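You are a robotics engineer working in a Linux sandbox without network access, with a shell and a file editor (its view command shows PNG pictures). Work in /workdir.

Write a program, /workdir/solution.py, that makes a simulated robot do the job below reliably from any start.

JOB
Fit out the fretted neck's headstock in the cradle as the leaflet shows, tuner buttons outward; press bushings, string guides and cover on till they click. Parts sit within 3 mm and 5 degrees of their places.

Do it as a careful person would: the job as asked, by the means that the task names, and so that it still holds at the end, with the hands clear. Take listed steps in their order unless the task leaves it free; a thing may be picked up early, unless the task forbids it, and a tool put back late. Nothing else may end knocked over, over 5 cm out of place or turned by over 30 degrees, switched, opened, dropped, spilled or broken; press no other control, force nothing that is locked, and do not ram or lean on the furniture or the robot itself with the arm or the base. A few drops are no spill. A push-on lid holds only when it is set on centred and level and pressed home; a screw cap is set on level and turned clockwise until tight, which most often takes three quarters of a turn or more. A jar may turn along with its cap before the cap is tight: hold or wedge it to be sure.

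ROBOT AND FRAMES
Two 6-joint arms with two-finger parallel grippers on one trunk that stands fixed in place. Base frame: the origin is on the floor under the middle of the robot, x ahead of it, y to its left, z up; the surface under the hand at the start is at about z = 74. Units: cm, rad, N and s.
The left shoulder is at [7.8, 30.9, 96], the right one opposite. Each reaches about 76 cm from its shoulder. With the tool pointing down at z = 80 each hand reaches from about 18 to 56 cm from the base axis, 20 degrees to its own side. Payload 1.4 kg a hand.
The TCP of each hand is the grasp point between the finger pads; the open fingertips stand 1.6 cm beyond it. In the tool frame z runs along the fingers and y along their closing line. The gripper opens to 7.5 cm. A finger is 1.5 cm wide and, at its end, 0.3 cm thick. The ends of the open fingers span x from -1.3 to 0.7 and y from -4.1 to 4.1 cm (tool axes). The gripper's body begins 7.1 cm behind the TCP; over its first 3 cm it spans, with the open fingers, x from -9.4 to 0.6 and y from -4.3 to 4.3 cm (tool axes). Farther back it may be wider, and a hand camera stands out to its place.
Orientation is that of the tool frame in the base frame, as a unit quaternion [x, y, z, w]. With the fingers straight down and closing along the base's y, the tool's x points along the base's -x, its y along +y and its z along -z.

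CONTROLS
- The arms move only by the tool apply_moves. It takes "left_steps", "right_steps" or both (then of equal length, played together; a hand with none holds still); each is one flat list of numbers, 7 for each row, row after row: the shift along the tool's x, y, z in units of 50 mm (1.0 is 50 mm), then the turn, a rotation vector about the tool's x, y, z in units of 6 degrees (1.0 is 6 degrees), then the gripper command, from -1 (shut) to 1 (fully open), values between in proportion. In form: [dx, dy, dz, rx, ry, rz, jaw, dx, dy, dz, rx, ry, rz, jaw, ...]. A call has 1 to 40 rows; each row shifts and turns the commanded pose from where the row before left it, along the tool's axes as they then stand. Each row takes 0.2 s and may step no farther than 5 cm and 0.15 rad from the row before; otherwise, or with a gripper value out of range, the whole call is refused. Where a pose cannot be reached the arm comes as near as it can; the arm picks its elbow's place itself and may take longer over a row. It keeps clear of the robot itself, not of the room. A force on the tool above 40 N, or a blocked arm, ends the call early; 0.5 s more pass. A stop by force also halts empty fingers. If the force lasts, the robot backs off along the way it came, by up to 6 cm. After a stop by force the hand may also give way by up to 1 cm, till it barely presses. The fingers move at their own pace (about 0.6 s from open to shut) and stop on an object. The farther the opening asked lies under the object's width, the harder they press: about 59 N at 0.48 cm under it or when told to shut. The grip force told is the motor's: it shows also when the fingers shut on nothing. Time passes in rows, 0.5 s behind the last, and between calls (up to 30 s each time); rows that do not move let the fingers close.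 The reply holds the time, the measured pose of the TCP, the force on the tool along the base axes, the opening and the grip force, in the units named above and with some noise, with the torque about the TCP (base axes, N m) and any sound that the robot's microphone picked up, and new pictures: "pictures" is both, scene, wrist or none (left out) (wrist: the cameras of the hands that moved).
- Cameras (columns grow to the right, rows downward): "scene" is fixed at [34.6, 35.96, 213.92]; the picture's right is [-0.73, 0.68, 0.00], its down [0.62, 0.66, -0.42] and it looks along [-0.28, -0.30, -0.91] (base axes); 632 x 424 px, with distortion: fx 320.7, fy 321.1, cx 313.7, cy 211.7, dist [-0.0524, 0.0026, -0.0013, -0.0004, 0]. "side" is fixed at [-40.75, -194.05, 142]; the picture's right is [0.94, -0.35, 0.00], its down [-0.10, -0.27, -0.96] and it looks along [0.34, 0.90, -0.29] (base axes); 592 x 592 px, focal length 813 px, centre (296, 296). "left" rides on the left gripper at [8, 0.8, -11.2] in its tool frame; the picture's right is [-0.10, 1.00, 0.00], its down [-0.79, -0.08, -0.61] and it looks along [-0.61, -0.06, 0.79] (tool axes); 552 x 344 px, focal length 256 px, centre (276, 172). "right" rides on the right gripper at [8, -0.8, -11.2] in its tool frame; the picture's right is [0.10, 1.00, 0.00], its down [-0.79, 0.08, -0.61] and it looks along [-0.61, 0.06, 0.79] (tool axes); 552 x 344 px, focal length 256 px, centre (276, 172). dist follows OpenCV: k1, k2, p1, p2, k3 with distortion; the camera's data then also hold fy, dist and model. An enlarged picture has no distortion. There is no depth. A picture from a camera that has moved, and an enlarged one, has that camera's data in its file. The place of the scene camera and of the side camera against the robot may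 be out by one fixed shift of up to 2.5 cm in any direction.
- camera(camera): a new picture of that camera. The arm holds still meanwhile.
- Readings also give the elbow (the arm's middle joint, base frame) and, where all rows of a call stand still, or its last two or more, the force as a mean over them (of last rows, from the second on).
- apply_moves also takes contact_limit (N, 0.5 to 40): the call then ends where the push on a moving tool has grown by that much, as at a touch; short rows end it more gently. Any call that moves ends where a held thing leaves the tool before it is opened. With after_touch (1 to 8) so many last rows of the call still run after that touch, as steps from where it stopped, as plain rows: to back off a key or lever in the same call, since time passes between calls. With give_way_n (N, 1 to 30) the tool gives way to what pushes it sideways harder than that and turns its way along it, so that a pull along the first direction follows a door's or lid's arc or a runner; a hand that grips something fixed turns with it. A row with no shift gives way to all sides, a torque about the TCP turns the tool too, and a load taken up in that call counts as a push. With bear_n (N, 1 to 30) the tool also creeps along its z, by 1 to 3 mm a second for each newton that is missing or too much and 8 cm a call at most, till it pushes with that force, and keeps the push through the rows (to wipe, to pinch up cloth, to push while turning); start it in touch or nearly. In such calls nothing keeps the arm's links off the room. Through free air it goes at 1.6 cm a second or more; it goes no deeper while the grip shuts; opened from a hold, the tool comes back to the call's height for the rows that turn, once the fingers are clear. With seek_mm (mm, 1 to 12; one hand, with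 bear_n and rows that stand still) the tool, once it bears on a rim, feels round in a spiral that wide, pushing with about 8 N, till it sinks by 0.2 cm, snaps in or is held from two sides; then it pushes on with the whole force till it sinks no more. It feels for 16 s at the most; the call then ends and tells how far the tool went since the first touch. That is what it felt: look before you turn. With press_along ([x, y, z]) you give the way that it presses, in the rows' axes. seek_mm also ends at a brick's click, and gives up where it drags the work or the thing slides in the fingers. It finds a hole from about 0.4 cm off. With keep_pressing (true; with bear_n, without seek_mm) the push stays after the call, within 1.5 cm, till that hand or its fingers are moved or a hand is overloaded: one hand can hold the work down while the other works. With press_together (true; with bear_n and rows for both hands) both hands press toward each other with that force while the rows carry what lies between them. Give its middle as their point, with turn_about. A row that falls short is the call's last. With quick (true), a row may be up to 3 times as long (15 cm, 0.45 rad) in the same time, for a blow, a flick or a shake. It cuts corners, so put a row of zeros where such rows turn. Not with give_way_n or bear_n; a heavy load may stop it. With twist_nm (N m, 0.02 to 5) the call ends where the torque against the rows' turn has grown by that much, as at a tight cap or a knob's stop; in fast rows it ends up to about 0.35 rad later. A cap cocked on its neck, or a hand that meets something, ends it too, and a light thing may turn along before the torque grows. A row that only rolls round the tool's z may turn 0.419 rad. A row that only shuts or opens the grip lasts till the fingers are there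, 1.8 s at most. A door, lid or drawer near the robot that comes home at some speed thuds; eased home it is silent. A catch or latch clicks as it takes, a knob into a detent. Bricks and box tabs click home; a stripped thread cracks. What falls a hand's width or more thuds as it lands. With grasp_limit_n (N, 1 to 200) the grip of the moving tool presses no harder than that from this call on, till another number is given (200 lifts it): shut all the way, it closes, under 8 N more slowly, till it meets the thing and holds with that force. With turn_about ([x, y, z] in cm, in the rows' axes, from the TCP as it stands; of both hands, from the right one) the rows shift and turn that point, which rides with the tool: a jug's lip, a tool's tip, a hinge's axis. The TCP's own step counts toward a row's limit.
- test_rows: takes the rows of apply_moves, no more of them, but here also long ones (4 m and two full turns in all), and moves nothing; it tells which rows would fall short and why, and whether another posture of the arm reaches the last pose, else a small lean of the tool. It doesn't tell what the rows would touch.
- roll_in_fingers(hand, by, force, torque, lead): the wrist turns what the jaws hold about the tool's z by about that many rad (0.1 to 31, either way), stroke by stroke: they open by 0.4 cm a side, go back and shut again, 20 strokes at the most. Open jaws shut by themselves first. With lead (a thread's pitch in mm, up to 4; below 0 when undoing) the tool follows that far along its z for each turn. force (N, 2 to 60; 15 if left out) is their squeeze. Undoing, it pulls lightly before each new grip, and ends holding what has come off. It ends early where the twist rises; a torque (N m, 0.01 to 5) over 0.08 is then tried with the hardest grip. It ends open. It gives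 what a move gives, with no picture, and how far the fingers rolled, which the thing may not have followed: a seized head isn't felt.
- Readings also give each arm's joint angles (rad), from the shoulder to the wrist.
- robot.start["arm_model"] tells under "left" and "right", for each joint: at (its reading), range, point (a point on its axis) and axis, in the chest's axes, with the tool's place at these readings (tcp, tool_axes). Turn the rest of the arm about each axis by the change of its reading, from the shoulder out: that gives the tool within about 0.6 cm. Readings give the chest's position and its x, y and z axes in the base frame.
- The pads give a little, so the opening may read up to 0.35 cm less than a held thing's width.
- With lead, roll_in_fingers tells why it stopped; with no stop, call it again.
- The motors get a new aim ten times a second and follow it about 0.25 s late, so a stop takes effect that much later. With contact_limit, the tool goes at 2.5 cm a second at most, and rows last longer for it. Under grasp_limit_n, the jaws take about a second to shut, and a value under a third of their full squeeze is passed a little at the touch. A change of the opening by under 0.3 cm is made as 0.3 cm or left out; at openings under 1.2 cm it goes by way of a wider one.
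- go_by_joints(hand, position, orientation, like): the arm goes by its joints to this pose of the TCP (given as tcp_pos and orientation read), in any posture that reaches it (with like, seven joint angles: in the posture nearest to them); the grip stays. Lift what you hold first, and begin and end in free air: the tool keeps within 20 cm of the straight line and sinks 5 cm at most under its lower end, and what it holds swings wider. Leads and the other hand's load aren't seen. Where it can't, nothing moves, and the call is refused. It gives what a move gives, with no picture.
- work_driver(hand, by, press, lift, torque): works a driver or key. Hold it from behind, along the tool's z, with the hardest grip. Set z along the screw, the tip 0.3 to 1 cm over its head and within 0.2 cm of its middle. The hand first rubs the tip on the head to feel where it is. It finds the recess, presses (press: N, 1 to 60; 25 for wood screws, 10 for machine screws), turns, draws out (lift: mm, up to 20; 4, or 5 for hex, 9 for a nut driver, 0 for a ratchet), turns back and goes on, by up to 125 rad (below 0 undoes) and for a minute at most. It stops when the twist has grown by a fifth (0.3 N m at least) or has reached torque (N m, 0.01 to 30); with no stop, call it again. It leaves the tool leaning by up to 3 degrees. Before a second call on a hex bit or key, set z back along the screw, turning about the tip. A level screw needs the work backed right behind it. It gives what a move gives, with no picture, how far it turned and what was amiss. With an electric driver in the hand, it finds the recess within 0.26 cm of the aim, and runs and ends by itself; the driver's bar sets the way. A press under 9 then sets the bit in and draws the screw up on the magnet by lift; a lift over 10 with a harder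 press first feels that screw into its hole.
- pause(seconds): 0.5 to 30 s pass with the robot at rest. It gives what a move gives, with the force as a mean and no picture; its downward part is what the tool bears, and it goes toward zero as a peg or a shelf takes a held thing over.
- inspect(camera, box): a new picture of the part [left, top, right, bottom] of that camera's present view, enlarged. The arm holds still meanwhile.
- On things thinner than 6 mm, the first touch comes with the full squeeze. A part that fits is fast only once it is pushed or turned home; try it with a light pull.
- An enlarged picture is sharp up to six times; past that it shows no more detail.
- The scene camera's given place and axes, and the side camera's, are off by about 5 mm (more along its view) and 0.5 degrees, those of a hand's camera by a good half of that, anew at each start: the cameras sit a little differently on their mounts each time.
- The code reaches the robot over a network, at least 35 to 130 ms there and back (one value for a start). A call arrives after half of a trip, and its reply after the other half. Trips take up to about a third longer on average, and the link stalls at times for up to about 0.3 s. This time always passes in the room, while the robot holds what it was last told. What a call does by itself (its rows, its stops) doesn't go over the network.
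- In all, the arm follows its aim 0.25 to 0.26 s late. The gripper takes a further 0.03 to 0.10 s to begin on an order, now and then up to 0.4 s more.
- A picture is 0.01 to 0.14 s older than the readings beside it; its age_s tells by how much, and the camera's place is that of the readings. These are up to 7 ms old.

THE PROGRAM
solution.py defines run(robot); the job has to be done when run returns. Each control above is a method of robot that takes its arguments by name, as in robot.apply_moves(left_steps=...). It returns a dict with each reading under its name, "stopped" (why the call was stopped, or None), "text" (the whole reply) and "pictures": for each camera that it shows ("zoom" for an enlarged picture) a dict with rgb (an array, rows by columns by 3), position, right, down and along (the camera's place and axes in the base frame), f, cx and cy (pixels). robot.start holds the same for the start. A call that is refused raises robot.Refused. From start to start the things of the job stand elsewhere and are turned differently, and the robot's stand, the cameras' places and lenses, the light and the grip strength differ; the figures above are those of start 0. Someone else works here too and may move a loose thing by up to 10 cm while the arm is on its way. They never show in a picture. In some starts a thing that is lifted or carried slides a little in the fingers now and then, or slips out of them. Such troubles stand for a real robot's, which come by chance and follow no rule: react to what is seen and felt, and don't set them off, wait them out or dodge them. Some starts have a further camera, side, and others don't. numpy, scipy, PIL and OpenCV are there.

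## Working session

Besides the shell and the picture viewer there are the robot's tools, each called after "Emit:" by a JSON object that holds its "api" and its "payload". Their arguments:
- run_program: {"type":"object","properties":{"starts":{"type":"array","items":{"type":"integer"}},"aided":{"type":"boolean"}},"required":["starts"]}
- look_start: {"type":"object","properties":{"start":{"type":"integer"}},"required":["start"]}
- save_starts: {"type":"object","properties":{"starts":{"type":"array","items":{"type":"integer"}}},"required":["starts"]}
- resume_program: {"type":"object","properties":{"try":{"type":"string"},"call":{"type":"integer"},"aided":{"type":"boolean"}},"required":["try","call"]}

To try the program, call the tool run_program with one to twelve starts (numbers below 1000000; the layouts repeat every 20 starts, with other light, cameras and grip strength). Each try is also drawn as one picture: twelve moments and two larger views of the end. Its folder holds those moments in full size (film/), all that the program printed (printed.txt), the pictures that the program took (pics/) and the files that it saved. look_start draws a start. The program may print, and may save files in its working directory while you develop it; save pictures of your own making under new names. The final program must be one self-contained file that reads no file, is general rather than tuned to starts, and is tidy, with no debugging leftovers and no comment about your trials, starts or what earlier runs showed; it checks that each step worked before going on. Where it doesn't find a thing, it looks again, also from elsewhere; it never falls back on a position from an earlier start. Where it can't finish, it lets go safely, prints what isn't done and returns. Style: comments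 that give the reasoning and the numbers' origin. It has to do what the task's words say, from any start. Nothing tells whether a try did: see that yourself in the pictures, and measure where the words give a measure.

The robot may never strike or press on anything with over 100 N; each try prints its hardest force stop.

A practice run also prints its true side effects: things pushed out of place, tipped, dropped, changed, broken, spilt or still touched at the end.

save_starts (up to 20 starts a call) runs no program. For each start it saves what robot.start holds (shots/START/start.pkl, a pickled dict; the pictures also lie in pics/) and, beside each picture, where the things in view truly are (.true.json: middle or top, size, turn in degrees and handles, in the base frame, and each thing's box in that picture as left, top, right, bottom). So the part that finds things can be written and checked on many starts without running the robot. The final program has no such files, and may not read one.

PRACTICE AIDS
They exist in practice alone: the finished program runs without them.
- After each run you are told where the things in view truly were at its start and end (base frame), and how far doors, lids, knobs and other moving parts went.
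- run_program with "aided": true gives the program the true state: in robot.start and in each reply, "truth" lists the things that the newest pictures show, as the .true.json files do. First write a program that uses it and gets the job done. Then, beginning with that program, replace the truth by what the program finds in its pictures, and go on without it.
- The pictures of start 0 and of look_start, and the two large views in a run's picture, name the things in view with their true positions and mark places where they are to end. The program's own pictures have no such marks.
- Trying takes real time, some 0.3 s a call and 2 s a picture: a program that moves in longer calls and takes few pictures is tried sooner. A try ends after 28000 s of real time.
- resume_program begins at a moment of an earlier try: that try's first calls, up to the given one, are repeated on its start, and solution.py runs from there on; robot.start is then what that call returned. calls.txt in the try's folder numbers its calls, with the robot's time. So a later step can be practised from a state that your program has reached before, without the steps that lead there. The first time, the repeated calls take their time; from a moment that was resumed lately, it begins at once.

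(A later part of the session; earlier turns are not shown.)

```bash
cd /workdir && cat src/3_vision.py src/4_arm.py
```

```text
# ----------------------------------------------------------------------------------- vision

FINISHES = ['gold', 'pale', 'steel']


def peak(score, cell):
    """The shift in pixels at which a map of votes is highest."""
    return cell * (np.array(np.unravel_index(score.argmax(), score.shape)[::-1]) - len(score) // 2)


class View:
    """One picture, prepared for finding edges.  Poses here are in the camera's frame."""

    def __init__(self, picture):
        self.rgb = np.asarray(picture['rgb'], np.float32)
        self.f, self.centre = picture['f'], np.array([picture['cx'], picture['cy']]) - 0.5
        self.size = np.array(self.rgb.shape[1::-1])
        # Edges in brightness and in two colour differences, relative to the local brightness, so
        # that exposure and colour cast hardly matter.
        red, green, blue = cv2.split(cv2.GaussianBlur(self.rgb, (0, 0), 0.8))
        light = (red + green + blue) / 3
        scale = 1 / (cv2.GaussianBlur(light, (0, 0), 6) + 25)
        self.tensor = 0
        for layer in (light, 2 * (red - green), 1.5 * (green - blue)):
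            gx, gy = (cv2.Sobel(layer, -1, i, 1 - i, scale=1 / 8) * scale for i in (1, 0))
            self.tensor = self.tensor + cv2.merge([gx * gx, gx * gy, gy * gy])
        # Grain sets the strength below which an edge counts for little.
        grain = np.sqrt(np.median((self.tensor[::4, ::4, 0] + self.tensor[::4, ::4, 2])))
        self.soft = max(0.025, 2.5 * grain)
        self.coarse = {}

    def project(self, points):
        return points[..., :2] / np.maximum(points[..., 2:], 0.1) * self.f + self.centre

    def inside(self, pixels, border=4):
        return ((pixels >= border) & (pixels < self.size - border)).all(-1)

    def fill(self, mask, corners, value):
        """Paints the outline of a convex body, as far as it lies before the camera."""
        front, behind = corners[corners[:, 2] > 1], corners[corners[:, 2] <= 1][:, None]
        cuts = behind + (front - behind) * (1 - behind[..., 2:]) / (front[:, 2:] - behind[..., 2:])
        if len(front):
            pixels = self.project(np.vstack([front, cuts.reshape(-1, 3)]))
            cv2.fillConvexPoly(mask, cv2.convexHull(pixels.round().astype(np.int32)), value)

    def edges(self, shape, T, screens=(), step=4.0):
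        """Visible points on a shape's edges (in its own frame), and their normals in the picture.

        Each screen is a shape, its pose and a margin."""
        corners = apply(T, shape.corners)
        flat = self.project(corners)
        pairs, first = [shape.creases], shape.creases.size
        for solid in shape.solids:
            last = first + len(solid.corners)
            if solid.finish and corners[first:last, 2].min() > 2:
                hull = first + cv2.convexHull(flat[first:last].astype(np.float32), returnPoints=False)[:, 0]
                pairs.append(np.c_[hull, np.roll(hull, -1)])
            first = last
        pairs = np.concatenate(pairs)
        pairs = pairs[corners[pairs, 2].max(1) > 2.5]
        ends, depth = shape.corners[pairs], corners[pairs, 2]
        for i in (0, 1):                              # cut off what runs on behind the camera
            part = np.clip((2 - depth[:, i]) / np.maximum(depth[:, 1 - i] - depth[:, i], 1e-9), 0, 1)
            ends[:, i] += part[:, None] * (ends[:, 1 - i] - ends[:, i])
            depth[:, i] = np.maximum(depth[:, i], 2)
        run = np.diff(self.project(apply(T, ends)), axis=1)[:, 0]
        length = np.maximum(norm(run, axis=1), 1e-6)
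        total = np.r_[0, np.cumsum(length)]
        along = np.arange(step / 2, total[-1], step)
        k = np.searchsorted(total, along) - 1
        part = (along - total[k]) / length[k]
        part = part * depth[k, 0] / (part * depth[k, 0] + (1 - part) * depth[k, 1])
        points = ends[k, 0] + part[:, None] * (ends[k, 1] - ends[k, 0])
        seen = np.flatnonzero(self.inside(self.project(apply(T, points))))
        for other, pose_other, margin in [(shape, T, -0.015), *screens]:
            back = inv(pose_other)
            local = apply(back @ T, points[seen])
            for solid in other.solids:
                clear = ~solid.hides(local, back[:3, 3], margin)
                seen, local = seen[clear], local[clear]
        points, k = points[seen], k[seen]
        pixels, normals = self.project(apply(T, points)), np.c_[run[k, 1], -run[k, 0]] / length[k, None]
        # Edges that run together in the picture count once.
        i, j = cKDTree(pixels).query_pairs(np.hypot(1.5, 0.55 * step), output_type='ndarray').T
        same = (abs((normals[i] * normals[j]).sum(1)) > 0.85) & (abs(((pixels[i] - pixels[j]) * normals[i]).sum(1)) < 1.5)
        return np.delete(points, j[same], 0), np.delete(normals, j[same], 0)

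    def search(self, pixels, normals, reach):
        """How far along its normal each point has a like edge, and how clear that edge is (0 to 1)."""
        t = np.arange(-np.ceil(2 * reach + 2), np.ceil(2 * reach + 2) + 0.1, 0.5)
        probes = (pixels[:, None] + t[:, None] * normals[:, None]).astype(np.float32)
        g = cv2.remap(self.tensor, probes[..., 0], probes[..., 1], cv2.INTER_LINEAR)
        nx, ny = normals[:, :1], normals[:, 1:]
        e = np.sqrt(np.maximum((g[..., 0] - g[..., 2]) * (nx * nx - ny * ny) + 4 * g[..., 1] * nx * ny, 0))
        worth = np.zeros_like(e)
        worth[:, 1:-1] = (e[:, 1:-1] >= e[:, :-2]) & (e[:, 1:-1] > e[:, 2:])
        worth *= e / (e + self.soft) * np.exp(-0.5 * (t / reach) ** 2)
        i, k = np.arange(len(e)), np.clip(worth.argmax(1), 2, len(t) - 3)
        a, b, c = e[i, k - 2], e[i, k], e[i, k + 2]
        vertex = np.clip(0.5 * (a - c) / np.minimum(a - 2 * b + c, -1e-6), -0.5, 0.5)
        return t[k] + vertex, (worth[i, k] > 0) * b * b / (b * b + self.soft ** 2)

    def edge_maps(self, cell):
        """Coarse maps of the edges in each of eight directions, less their local mean."""
        if cell not in self.coarse:
            maps = []
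            for a in np.arange(8) * np.pi / 4:
                e = np.maximum(self.tensor @ np.float32([np.cos(a), 2 * np.sin(a), -np.cos(a)]), 0)
                e = cv2.dilate(e / (e + (1.5 * self.soft) ** 2), np.ones((cell | 1, cell | 1), np.uint8))
                e = self.shrink(e, cell)
                maps.append(e - 0.7 * cv2.blur(e, (15, 15)))
            self.coarse[cell] = np.array(maps)
        return self.coarse[cell]

    def votes(self, maps, layers, pixels, cells, cell):
        """For each shift of up to so many cells, the sum of the maps at the points.

        Each point reads one layer, which is given by its number or, for edge maps, by a normal."""
        if layers.ndim == 2:
            layers = np.round(bearing(layers.T) * 8 / np.pi).astype(int) % 8
        spots = ((pixels + 0.5) // cell).astype(int)
        low = spots.min(0) - cells
        window = self.crop(maps, low, spots.max(0) + cells + 1)
        shifts = np.lib.stride_tricks.sliding_window_view(window, (2 * cells + 1,) * 2, (1, 2))
        x, y = (spots - cells - low).T
        return shifts[layers, y, x].sum(0)

    def surface(self, shape, T, step):
        """A grid of pixels on a shape, and the finish that shows at each."""
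        corners = self.project(apply(T, shape.corners))
        low = corners.min(0)
        labels = np.zeros(((corners.max(0) - low) / step + 2).astype(int)[::-1], np.uint8)
        for solid in sorted(shape.solids, key=lambda solid: -norm(apply(T, solid.middle))):
            hull = cv2.convexHull(((self.project(apply(T, solid.corners)) - low) / step).astype(np.float32))
            inner = hull.mean(0) + (hull - hull.mean(0)) * 0.85
            cv2.fillConvexPoly(labels, (16 * inner).astype(np.int32), 1 + FINISHES.index(solid.finish), shift=4)
        y, x = np.nonzero(labels)
        return low + step * np.c_[x, y], labels[y, x] - 1

    def shrink(self, image, cell):
        w, h = self.size // cell
        return cv2.resize(image[:h * cell, :w * cell], (int(w), int(h)), interpolation=cv2.INTER_AREA)

    @staticmethod
    def crop(maps, low, high):
        """The part of the maps between two corners (x, y), filled up with zeros."""
        out = np.zeros((len(maps), high[1] - low[1], high[0] - low[0]), np.float32)
        (x0, y0), (x1, y1) = np.maximum(low, 0), np.minimum(high, maps.shape[:0:-1])
        if x1 > x0 and y1 > y0:
            out[:, y0 - low[1]:y1 - low[1], x0 - low[0]:x1 - low[0]] = maps[:, y0:y1, x0:x1]
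        return out

    def motion(self, T, points):
        """Pixels of the points, and how they move under a twist of the shape (n x 2 x 6)."""
        X = apply(T, points)
        slope = np.zeros((len(X), 2, 3))
        slope[:, 0, 0] = slope[:, 1, 1] = self.f / X[:, 2]
        slope[:, :, 2] = -self.f * X[:, :2] / X[:, 2:] ** 2
        slope = slope @ T[:3, :3]
        return self.project(X), np.concatenate([slope, np.cross(points[:, None], slope)], 2)


class Fit:
    """A shape brought onto a picture's edges, from an expected pose with a covariance of its twist."""

    def __init__(self, view, shape, expected, covariance, screens=()):
        self.view, self.shape, self.screens = view, shape, screens
        self.expected, self.covariance = expected, covariance
        self.T, self.support, self.count = expected, 0.0, 0
        points, normals = view.edges(shape, expected, screens)
        if len(points) < 12:
            return
        self.slack = self.model_error(points)
        self.covariance = covariance + self.slack
        J = view.motion(expected, points)[1]
        spread = np.sqrt(np.einsum('nij,jk,nik->n', J, self.covariance, J).mean())
        reaches = [2.5, 2, 1.5, 1.2, 1.2]
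        if spread > 2.5:
            cell = int(np.clip(spread / 7, 2, 6))
            self.T = self.sweep(points, normals, J, spread, cell)
            reaches = [2 * cell, 1.5 * cell, 1.5 * cell, cell + 1, 3] + reaches
        self.settle(reaches)

    def model_error(self, points):
        """Covariance for what no number of edge points averages out: shading, blur, size errors.

        A third of a pixel plus 0.1 mm sideways; turn and distance follow from that over the extent."""
        middle = points.mean(0)
        extent = max(np.sqrt(((points - middle) ** 2).sum(1).mean()), 0.3)
        eye = inv(self.expected)[:3, 3]
        distance = norm(middle - eye)
        blur = 0.01 + 0.3 * distance / self.view.f
        A = adjoint(pose(swing(UP, middle - eye), middle))
        sigma = np.array([0.7, 0.7, distance / extent, 1.5 / extent, 1.5 / extent, 1 / extent]) * blur
        return (A * sigma ** 2) @ A.T

    def sweep(self, points, normals, J, spread, cell):
        """Best shift of the whole outline, tried for the likeliest changes of its form."""
        values, vectors = np.linalg.eigh(self.covariance)
        root = vectors * np.sqrt(np.maximum(values, 0))
        mean = J.mean(0) @ root
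        _, sizes, modes = np.linalg.svd(((J @ root) - mean).reshape(-1, 6) / np.sqrt(len(J)), full_matrices=False)
        grids = [np.linspace(-2.2, 2.2, 2 * n + 1) if n else [0.0]
                 for n in np.minimum((1.2 * sizes[:3] / cell).astype(int), [4, 2, 1])]
        cells = int(min(3 * spread, 100) / cell) + 1
        shifts = np.stack(np.meshgrid(*[np.arange(-cells, cells + 1) * cell] * 2), -1)
        stiffness = np.linalg.inv(mean @ mean.T + cell ** 2 * np.eye(2))
        odds = np.einsum('...i,ij,...j', shifts, stiffness, shifts)
        best = (-np.inf, None)
        for amounts in np.stack(np.meshgrid(*grids), -1).reshape(-1, 3):
            moved = (J @ root - mean) @ (amounts @ modes[:3])
            pixels = self.view.project(apply(self.expected, points)) + moved
            score = self.view.votes(self.view.edge_maps(cell), normals, pixels, cells, cell) / len(points)
            score -= 0.004 * (odds + amounts @ amounts)
            if score.max() > best[0]:
                best = (score.max(), moved + shifts.reshape(-1, 2)[score.argmax()])
        goal, T = self.view.project(apply(self.expected, points)) + best[1], self.expected
        for _ in range(3):
            pixels, J = self.view.motion(T, points)
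            J = J.reshape(-1, 6)
            T = self.step(T, J.T @ J * 0.1, J.T @ (goal - pixels).ravel() * 0.1)
        return T

    def step(self, T, information, pull):
        x = untwist(inv(self.expected) @ T)
        gain = np.linalg.solve(np.eye(6) + self.covariance @ information, self.covariance)
        return self.expected @ twist(gain @ (pull + information @ x))

    def settle(self, reaches):
        for i, reach in enumerate(reaches):
            if i in (0, len(reaches) - 4):
                points, normals = self.view.edges(self.shape, self.T, self.screens)
                if len(points) < 12:
                    return
            pixels, J = self.view.motion(self.T, points)
            offset, clear = self.view.search(pixels, normals, reach)
            J = np.einsum('ni,nij->nj', normals, J)
            weight = clear / (1 + (offset / (0.7 * reach)) ** 2) ** 2
            self.information, self.pull = J.T @ (J * weight[:, None]), J.T @ (weight * offset)
            if i < len(reaches) - 1:
                self.T = self.step(self.T, self.information, self.pull)
        self.pixels, self.match = np.clip(pixels, 0, self.view.size - 1), clear * np.exp(-0.5 * (offset / 1.1) ** 2)
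        self.count, self.support = len(points), self.match.mean()
        x = untwist(inv(self.expected) @ self.T)
        self.surprise = np.sqrt(x @ np.linalg.solve(self.covariance, x))


# ------------------------------------------------------------------------------------- arms

class Kinematics:
    """One arm's geometry, restated at a posture with the fingers straight down."""

    MOVING = [0, 1, 3, 4, 5, 6]                       # the third reading belongs to no joint
    NEUTRAL = np.array([0, 0, 90, 90, 90, 0]) * DEG

    def __init__(self, model, chest):
        take = lambda key: np.array(model[key], float)[self.MOVING]
        self.zero, self.limits, self.points = take('at'), take('range'), take('point') + chest
        self.axes = take('axis') / norm(take('axis'), axis=1)[:, None]
        self.tool = pose(rot(unrot(np.array(model['tool_axes'], float).T.copy())), np.add(model['tcp'], chest))
        self.tool, self.axes, self.points = self.chain(self.NEUTRAL)
        self.zero = self.NEUTRAL
        # The last two axes meet in the wrist point; links in the arm's plane are complex numbers.
        wrist = np.r_[self.points[5, :2], self.points[4, 2]]
        self.wrist = apply(inv(self.tool), wrist)
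        plane = [complex(p[0] - self.points[0, 0], p[2]) for p in (*self.points[1:4], wrist)]
        self.shoulder, self.links = plane[0], np.diff(plane)
        self.signs = np.sign([self.axes[0, 2], self.axes[4, 0], self.axes[5, 2]])

    def chain(self, q):
        """The tool's pose, and each joint's axis and a point on it."""
        R, p, axes, points = np.eye(3), np.zeros(3), [], []
        for axis, point, turned in zip(self.axes, self.points, q - self.zero):
< truncated lines 275-345 >
...is within these
        self.pulse, self.skew = np.full((2, 6), 1.3), np.zeros(6)
        self.opening, self.held, self.clicks, self.lost = self.OPEN, None, 0, False
        self.read(start)

    def read_pose(self, reply):
        return pose(Rotation.from_quat(reply[self.side + '_orientation']).as_matrix(), reply[self.side + '_tcp_pos'])

    @staticmethod
    def camera_pose(picture):
        return pose(rot(unrot(np.c_[picture['right'], picture['down'], picture['along']])), picture['position'])

    def read(self, reply):
        self.reply, self.fresh, self.width = reply, True, reply[self.side + '_width']
        # Joint angles come in ticks of 2 mrad, so they are bent to fit the TCP's pose, which is as
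        # good as that in its turn and, at 0.1 mm, much finer in its place.
        q, told = np.array(reply[self.side + '_joint angles'])[self.kin.MOVING], self.read_pose(reply)
        weight = np.repeat([0.05, 1], 3)
        J = weight[:, None] * self.kin.jacobian(q, told[:3, 3])
        miss = weight * difference(self.kin.forward(q), told)
        self.arrive(q + np.linalg.solve(J.T @ J + np.eye(6), J.T @ miss) + self.skew, 0.02)

    def read_picture(self, picture):
        """A picture tells where its camera was; the readings are shifted to agree with that on average."""
        q = self.kin.refine(self.camera_pose(picture) @ inv(self.mount), self.q)
        self.skew += 0.3 * self.fresh * np.clip(q - self.q, -0.003, 0.003)
        self.fresh = False
        self.arrive(q)

    def arrive(self, q, jolt=0.0):
        """The unexplained rest of each joint's error is forgotten as the joint turns, or by a jolt."""
        keep = np.ones(len(self.errors))
        keep[self.REST] = np.exp(-abs(q - self.q) / self.MEMORY - jolt)
        self.errors *= keep
        self.belief.fade(self.slot, keep, self.DOUBT)
        self.q = q
        self.correct(0)

    def correct(self, change):
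        self.errors += change
        self.terms = self.error_terms(self.q, self.aim - self.q)
        self.true_q = self.q + (self.terms * self.errors[:30].reshape(5, 6)).sum(0)
        self.stand = at(*self.foot) @ twist(self.errors[self.FOOT]) @ at(*-self.foot)
        self.tool = self.stand @ self.kin.forward(self.true_q)
        self.lens = self.mount @ twist(self.errors[self.MOUNT])
        self.camera = self.tool @ self.lens

    def error_terms(self, q, lag):
        """What each kind of joint error is multiplied by.  Weights are rough: only their trend counts."""
        T, axes, points = self.kin.chain(q)
        masses = [(1, 15.0, points[1:3].mean(0)), (2, 10.0, points[2:4].mean(0)), (3, 4.5, points[3:5].mean(0)),
                  (4, 4.0, points[5]), (5, 7.0, apply(T, [-4, 0, -11]))]
        torque = np.zeros(6)
        for last, weight, centre in masses:
            torque[:last + 1] += np.einsum('ij,ij->i', axes, np.cross(centre - points, -weight * UP))[:last + 1] / 100
        return np.array([np.ones(6), np.tanh(2 * (lag - self.centre) / self.FRICTION),
                         torque - [0, 8, 4, 0, 0, 0], np.tanh(torque / 0.05), np.ones(6)])

    @property
    def pose(self):
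        return self.tool

    def sensitivity(self, camera=False):
        """Twist of the tool (or the camera) in the base frame for each number in the filter."""
        J = np.zeros((6, len(self.belief.P)))
        own = J[:, self.slot]
        own[:, :30] = np.tile(self.kin.jacobian(self.true_q, np.zeros(3)), 5) * self.terms.ravel()
        own[:, self.FOOT] = adjoint(at(*self.foot))
        if camera:
            own[:, self.MOUNT] = adjoint(self.camera)
        return J

    def strain(self, poses, margin=0.1):
        """A cost for each tool pose that grows toward the arm's limits; infinite within the margin (rad)."""
        q, stretch = self.kin.solve(inv(self.stand) @ np.reshape(poses, (-1, 4, 4)))
        q = q - self.errors[self.ZERO]
        room = np.minimum(q - self.kin.limits[:, 0], self.kin.limits[:, 1] - q).min(1)
        cost = 3 * np.clip(0.35 - room, 0, 1) + 15 * np.clip(stretch - 0.9, 0, 1)
        cost += 0.5 * (q[:, 4] - np.pi / 2) ** 2 + 0.1 * q[:, 5] ** 2
        return np.where((room > margin) & (stretch < 0.99 - 0.15 * margin), cost, np.inf).reshape(np.shape(poses)[:-2])

    def joints_for(self, T):
        """The readings at which the hand is truly at this pose."""
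        T = inv(self.stand) @ T
        q = self.kin.refine(T, self.kin.solve(T[None])[0][0])
        return q - (self.error_terms(q, self.centre) * self.errors[:30].reshape(5, 6)).sum(0)

    def rows(self, aims):
        """Rows that lead the commanded pose through these joint angles, within a row's limits."""
        rows, steps, command, last = [], [], self.command, self.aim
        for aim in aims:
            whole = untwist(inv(command) @ self.kin.forward(aim))
            count = 1 + int(max(norm(whole[:3]) / 4.2, norm(whole[3:]) / 0.125))
            for between in np.linspace(last, aim, count + 1)[1:]:
                T = self.kin.forward(between)
                x = untwist(inv(command) @ T)
                rows.append([*(x[:3] / 5), *(x[3:] / (6 * DEG)), 2 * self.opening / self.OPEN - 1])
                steps.append((between, T))
                command = T
            last = aim
        return np.array(rows), steps

    def allows(self, aims):
        """Whether the robot finds these rows in reach and clear of itself."""
        rows = self.rows(aims)[0]
        if len(rows) > 40:
            return True
        return 'fall short' not in self.robot.test_rows(**{self.side + '_steps': rows.ravel().tolist()})['text']

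    def rejoin(self):
        """Takes the measured pose for the commanded one; after a row that fell short, a move to it makes that true."""
        side, reply = self.side, self.reply
        self.command = self.read_pose(reply)
        self.aim = self.kin.refine(self.command, self.q)
        if self.lost:
            with contextlib.suppress(self.robot.Refused):
                self.read(self.robot.go_by_joints(hand=side, position=reply[side + '_tcp_pos'],
                                                  orientation=reply[side + '_orientation'], like=reply[side + '_joint angles']))
                self.lost = False

    def send(self, aims, **options):
        if self.lost:
            self.rejoin()
        rows, steps = self.rows(aims)
        for i in range(0, len(rows), 40):
            reply = self.robot.apply_moves(**{self.side + '_steps': rows[i:i + 40].ravel().tolist()}, pictures='none', **options)
            self.aim, self.command = steps[i:i + 40][-1]
            self.clicks += len(re.findall('heard:.*(?:snap|click)', reply['text']))
            self.read(reply)
            if reply['stopped'] or 'out of reach' in reply['text']:
                self.lost = 'measured one' not in (reply['stopped'] or '')
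                self.rejoin()
                raise Halt(f"the {self.side} arm: {reply['stopped']}") if reply['stopped'] else Setback(f'the {self.side} arm fell short')

    def effort(self, q, force, point):
        """How far the command must lead each joint to push with this force at a point in the tool's frame."""
        return self.kin.jacobian(q, apply(self.kin.forward(q), point))[:3].T @ force / self.STIFFNESS

    def bias(self, q):
        """The lead that bears a held thing's weight."""
        if self.held is None or not self.held.kind.weight:
            return np.zeros(6)
        return self.effort(q, self.held.kind.weight * UP, apply(self.held.T, self.held.kind.balance))

    def follow(self, path, pace=1.0, free=True):
        """Takes the joints along a path, easing in and out, each led by its friction.

        It ends with the command amid the friction band, so that nothing creeps on.  A move through free
        air also shows how large the friction is at present."""
        path = np.vstack([self.q, path])
        poses = [self.kin.forward(q) for q in path]
        moves = [untwist(inv(a) @ b) for a, b in zip(poses, poses[1:])]
        length = np.r_[0, np.cumsum([max(norm(x[:3]) / 4, norm(x[3:]) / 0.11, 1e-6) for x in moves])]
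        count = int(1.6 * length[-1] / pace) + 4
        along = length[-1] * (1 - np.cos(np.pi * np.arange(1, count + 1) / count)) / 2
        stops = np.array([np.interp(along, length, joint) for joint in path.T]).T
        way, run, anchor, aims = np.zeros(6), np.zeros(6), self.q, []
        for i, q in enumerate(stops):
            coming = stops[min(i + 2, count - 1)] - anchor
            new = np.where(abs(coming) > 0.002, np.sign(coming), way)
            run = np.where(new == way, run, 0) + abs(q - anchor) * (abs(coming) > 0.002)
            way, anchor = new, np.where(abs(coming) > 0.002, q, anchor)
            aims.append(q + self.bias(q) + self.centre + way * self.band)
        load = self.bias(path[-1])
        self.send(aims + [aims[-1], aims[-1], path[-1] + load + self.centre])
        if free:
            lag = aims[-1] - load - self.q
            if (abs(lag - self.centre) > 3 * self.FRICTION + 0.03).any():
                raise Halt(f'something holds the {self.side} arm back')
            surplus = np.clip(lag - self.centre - way * self.band, -0.02, 0.02) * (run > 0.012)
            self.band = np.clip(self.band + 0.25 * way * surplus, 0.6 * self.FRICTION, 1.7 * self.FRICTION)
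            self.centre = np.clip(self.centre + 0.25 * surplus, -self.FRICTION, self.FRICTION)

    def straight(self, start, end):
        """Poses on a straight line, turning as the joints would, which keeps within their ranges."""
        x = untwist(inv(start) @ end)
        count = 2 + int(max(norm(x[:3]) / 2.5, norm(x[3:]) / 0.15))
        a, b = self.kin.solve(inv(self.stand) @ np.array([start, end]))[0]
        poses = [pose((self.stand @ self.kin.forward(q))[:3, :3], p)
                 for q, p in zip(np.linspace(a, b, count), np.linspace(start[:3, 3], end[:3, 3], count))]
        return poses[1:-1] + [end]

    def move(self, T, pace=1.0, within=0.3, free=True):
        """Goes straight to a true pose, and makes up what the friction left over."""
        self.follow([self.joints_for(P) for P in self.straight(self.tool, T)], pace, free)
        for _ in range(3 if free else 0):
            miss = untwist(inv(T) @ self.tool)
            if norm(miss[:3]) + 5 * norm(miss[3:]) < within:
                break
            self.follow([self.joints_for(T)])

    def motion(self, points):
        """How points in the tool's frame move for each joint's turn (n x 3 x 6)."""
        return np.array([self.kin.jacobian(self.true_q, point)[:3] for point in apply(self.tool, points)])

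    def correction(self, T, points):
        """Turns of the shoulder and the wrist that best bring these points to where they are with the tool at T."""
        J = self.motion(points).reshape(-1, 6) * [0, 1, 0, 1, 1, 1]
        miss = (apply(T, points) - apply(self.tool, points)).ravel()
        return np.linalg.solve(J.T @ J + 0.1 * np.eye(6), J.T @ miss)

    def toward(self, T):
        return self.joints_for(T) - self.joints_for(self.tool)

    def creep(self, wanted, points, within):
        """Makes the small turns that wanted() gives, till the points are within that many cm.  Returns whether it moved.

        A joint that is led steadily jumps by some 6 mrad; a command that passes its friction for a single
        row moves it by less.  How far it must pass is learned for each joint and direction."""
        motion = self.motion(points)
        for count in range(8):
            left, before = wanted(), self.q
            if norm(motion @ left, axis=1).mean() < within * (0.7 if count else 1):
                return count > 0
            shares = norm(motion * left, axis=1).mean(0)
            active = shares >= min(0.5 * within, shares.max())
            each = (left > 0).astype(int), np.arange(6)
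            rest = self.q + self.bias(self.q) + self.centre
            self.send([rest + active * np.sign(left) * (self.pulse[each] * self.band + 1.5 * np.minimum(abs(left), 0.015)), rest])
            done = (self.q - before) / np.where(active, left, 1)
            self.pulse[each] += active * np.select([done < 0.3, done < 0.6, done > 1.3], [0.15, 0.05, -0.2], 0)
            self.pulse = np.clip(self.pulse, 0.6, 3.5)
        return True

    def push(self, change, force, point, wiggle=0.0):
        """Turns the joints by this much, bearing down with up to that force if something resists.

        If it still resists, the wrist can circle by a few mrad (wiggle) to find the way in."""
        goal = self.q + change
        moving = np.sign(change) * (abs(change) > 0.001)
        edge = self.bias(goal) + self.centre + moving * self.band
        lead = self.effort(goal, -force * UP, point)
        arrived = lambda: (goal - self.q) @ change < 0.2 * change @ change
        self.send(np.linspace(self.q, goal, 5)[[1, 2, 3, 4, 4]] + edge)
        for share in (0.3, 0.6, 1.0):
            if not arrived():
                self.send([goal + edge + share * lead] * 2)
        if wiggle and not arrived():
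            middle = np.where([0, 0, 0, 1, 1, 0], self.q + self.bias(goal) + self.centre + lead, self.aim)
            phases = np.arange(1, 29) * 2 * np.pi / 7
            self.send([middle + (self.band + wiggle * np.sin(a / 8)) * [0, 0, 0, np.cos(a), np.sin(a), 0] for a in phases] + [middle])
        self.relax()

    def bear(self, force, point):
        """Presses straight down with a point of the tool that rests on something."""
        lead = self.effort(self.q, -force * UP, point)
        end = self.q + self.centre + lead + np.clip(lead, -self.FRICTION, self.FRICTION)
        self.send(np.linspace(self.aim, end, 4)[[1, 2, 3, 3]])
        self.arrive(self.q, jolt=0.3)

    def relax(self):
        """Brings the command back amid the friction band, where no joint is driven."""
        end = self.q + self.bias(self.q) + self.centre
        self.send(np.linspace(self.aim, end, 3 + int(abs(end - self.aim).max() / 0.06))[1:])

    def grip(self, opening, **options):
        self.opening = float(np.clip(opening, 0, self.OPEN))
        self.send([self.aim] * 3, **options)

    def fingers(self, T=None, width=None):
        T, width = self.tool if T is None else T, self.width if width is None else width
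        return [(FINGERS[side], T @ at(0, side * width / 2, 0)) for side in (-1, 1)]

    def balls(self, T):
        """Centres and radii of balls that cover the arm and the hand when the tool is at T."""
        _, axes, points = self.kin.chain(self.kin.solve((inv(self.stand) @ T)[None])[0][0])
        arm = [points[2], *np.linspace(points[2], points[3], 5)[1:], points[4] + 1.5 * self.kin.signs[1] * axes[4], points[5]]
        hand = apply(T, [(-0.5, 0, -0.5), (-2, 0, -5), (-6.5, 0, -8), (-2, 0, -9), (2, 0, -12), (8, 0, -12)])
        return np.vstack([arm, hand]), np.array([5, 4, 4, 4, 4.2, 4.2, 4, 2.5 + self.width / 3, 5, 5.5, 5.5, 2.5, 3])
```

```bash
cd /workdir && sed -n 20,102p src/4_arm.py
```

```text
        plane = [complex(p[0] - self.points[0, 0], p[2]) for p in (*self.points[1:4], wrist)]
        self.shoulder, self.links = plane[0], np.diff(plane)
        self.signs = np.sign([self.axes[0, 2], self.axes[4, 0], self.axes[5, 2]])

    def chain(self, q):
        """The tool's pose, and each joint's axis and a point on it."""
        R, p, axes, points = np.eye(3), np.zeros(3), [], []
        for axis, point, turned in zip(self.axes, self.points, q - self.zero):
            axes.append(R @ axis)
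            points.append(R @ point + p)
            R = R @ rot(axis * turned)
            p = points[-1] - R @ point
        return pose(R, p) @ self.tool, np.array(axes), np.array(points)

    def forward(self, q):
        return self.chain(q)[0]

    def jacobian(self, q, point):
        """Shift of a point carried by the tool, and the tool's turn, for each joint."""
        _, axes, points = self.chain(q)
        return np.vstack([np.cross(axes, point - points).T, axes.T])

    def solve(self, poses):
        """Joints for many poses at once (elbow up), and how nearly each stretches the arm straight."""
        wrist = poses[:, :3, :3] @ self.wrist + poses[:, :3, 3]
        dx, dy = (wrist[:, :2] - self.points[0, :2]).T
        heading = np.arctan2(dy, dx)
        E = Rotation.from_rotvec(-heading[:, None] * UP).as_matrix() @ poses[:, :3, :3] @ self.tool[:3, :3].T
        lean = np.arctan2(E[:, 0, 2], E[:, 2, 2])
        upper, fore, hand = self.links
        reach = np.hypot(dx, dy) + 1j * wrist[:, 2] - hand * np.exp(-1j * lean) - self.shoulder
        bend = (abs(upper) ** 2 + abs(reach) ** 2 - abs(fore) ** 2) / (2 * abs(upper) * abs(reach))
        elbow = abs(upper) * np.exp(1j * (np.angle(reach) + np.arccos(np.clip(bend, -1, 1))))
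        first, second = np.angle(upper / elbow), np.angle(fore / (reach - elbow))
        turned = np.c_[self.signs[0] * heading, first, second - first, lean - second,
                       self.signs[1] * np.arcsin(np.clip(-E[:, 1, 2], -1, 1)),
                       self.signs[2] * np.arctan2(E[:, 1, 0], E[:, 1, 1])]
        return self.NEUTRAL + turned, abs(reach) / (abs(upper) + abs(fore))

    def refine(self, T, q):
        for _ in range(3):
            now = self.forward(q)
            J = self.jacobian(q, now[:3, 3])
            q = q + np.linalg.solve(J.T @ J + 1e-6 * np.eye(6), J.T @ difference(now, T))
        return q


class Arm:
    """Moves one soft arm, and knows where its hand truly is as well as the filter does."""

    OPEN = 7.5
    STIFFNESS = np.array([75, 75, 75, 20, 10, 10]) * 100.0        # N cm per rad, from pressing on a board
    FRICTION = np.array([8, 26, 14, 16, 16, 14]) / 1000           # how far each joint trails its command
    # The readings' errors, six numbers each: a joint's zero; its play, taken up against the friction;
    # its give under weight; its play, taken up by weight; a rest that changes as the joint turns;
    # then the twists of the camera on its mount and of the arm's foot.
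    ZERO, DRAG, SAG, PLAY, REST, MOUNT, FOOT = (slice(i, i + 6) for i in range(0, 42, 6))
    USUAL = np.r_[np.zeros(6), np.array([-0.15, -0.1, -0.05, -0.05, -0.1, -0.05]) * DEG, np.zeros(30)]
    DOUBT = np.r_[np.array([0.8, 1.2, 1.2, 2.5, 2.5, 2.5,
                            0.1, 0.07, 0.07, 0.1, 0.1, 0.1,
                            0, 0.1, 0.15, 0.3, 0.5, 0.5,
                            0, 0, 0, 0.15, 0.2, 0.2,
                            0.08, 0.08, 0.1, 0.15, 0.2, 0.2]) * DEG,
                  [0.2, 0.2, 0.45], [0.35 * DEG] * 3, [0.12] * 3, [0.15 * DEG] * 3]
    # The turn over which a rest is lost.  No weight takes up the first joint's play, so it floats in it.
    MEMORY = np.array([0.008, 0.2, 0.2, 0.2, 0.1, 0.1])

    def __init__(self, robot, side, belief):
        self.robot, self.side, self.belief = robot, side, belief
        start = robot.start
        self.kin = Kinematics(start['arm_model'][side], np.round(start['chest position']))
        self.foot = self.kin.points[0]
        self.errors, self.slot = self.USUAL.copy(), belief.add(self, np.diag(self.DOUBT ** 2))
        self.command = self.read_pose(start)
        self.aim = self.q = self.kin.refine(self.command, np.array(start[side + '_joint angles'])[self.kin.MOVING])
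        picture = start['pictures'][side]
        self.mount = inv(self.command) @ self.camera_pose(picture)
        self.optics = np.array(picture['rgb'].shape[1::-1]), picture['f'], np.array([picture['cx'], picture['cy']])
        self.centre, self.band = np.zeros(6), self.FRICTION      # a joint stays put while its lag is within these
        self.pulse, self.skew = np.full((2, 6), 1.3), np.zeros(6)
        self.opening, self.held, self.clicks, self.lost = self.OPEN, None, 0, False
        self.read(start)
```

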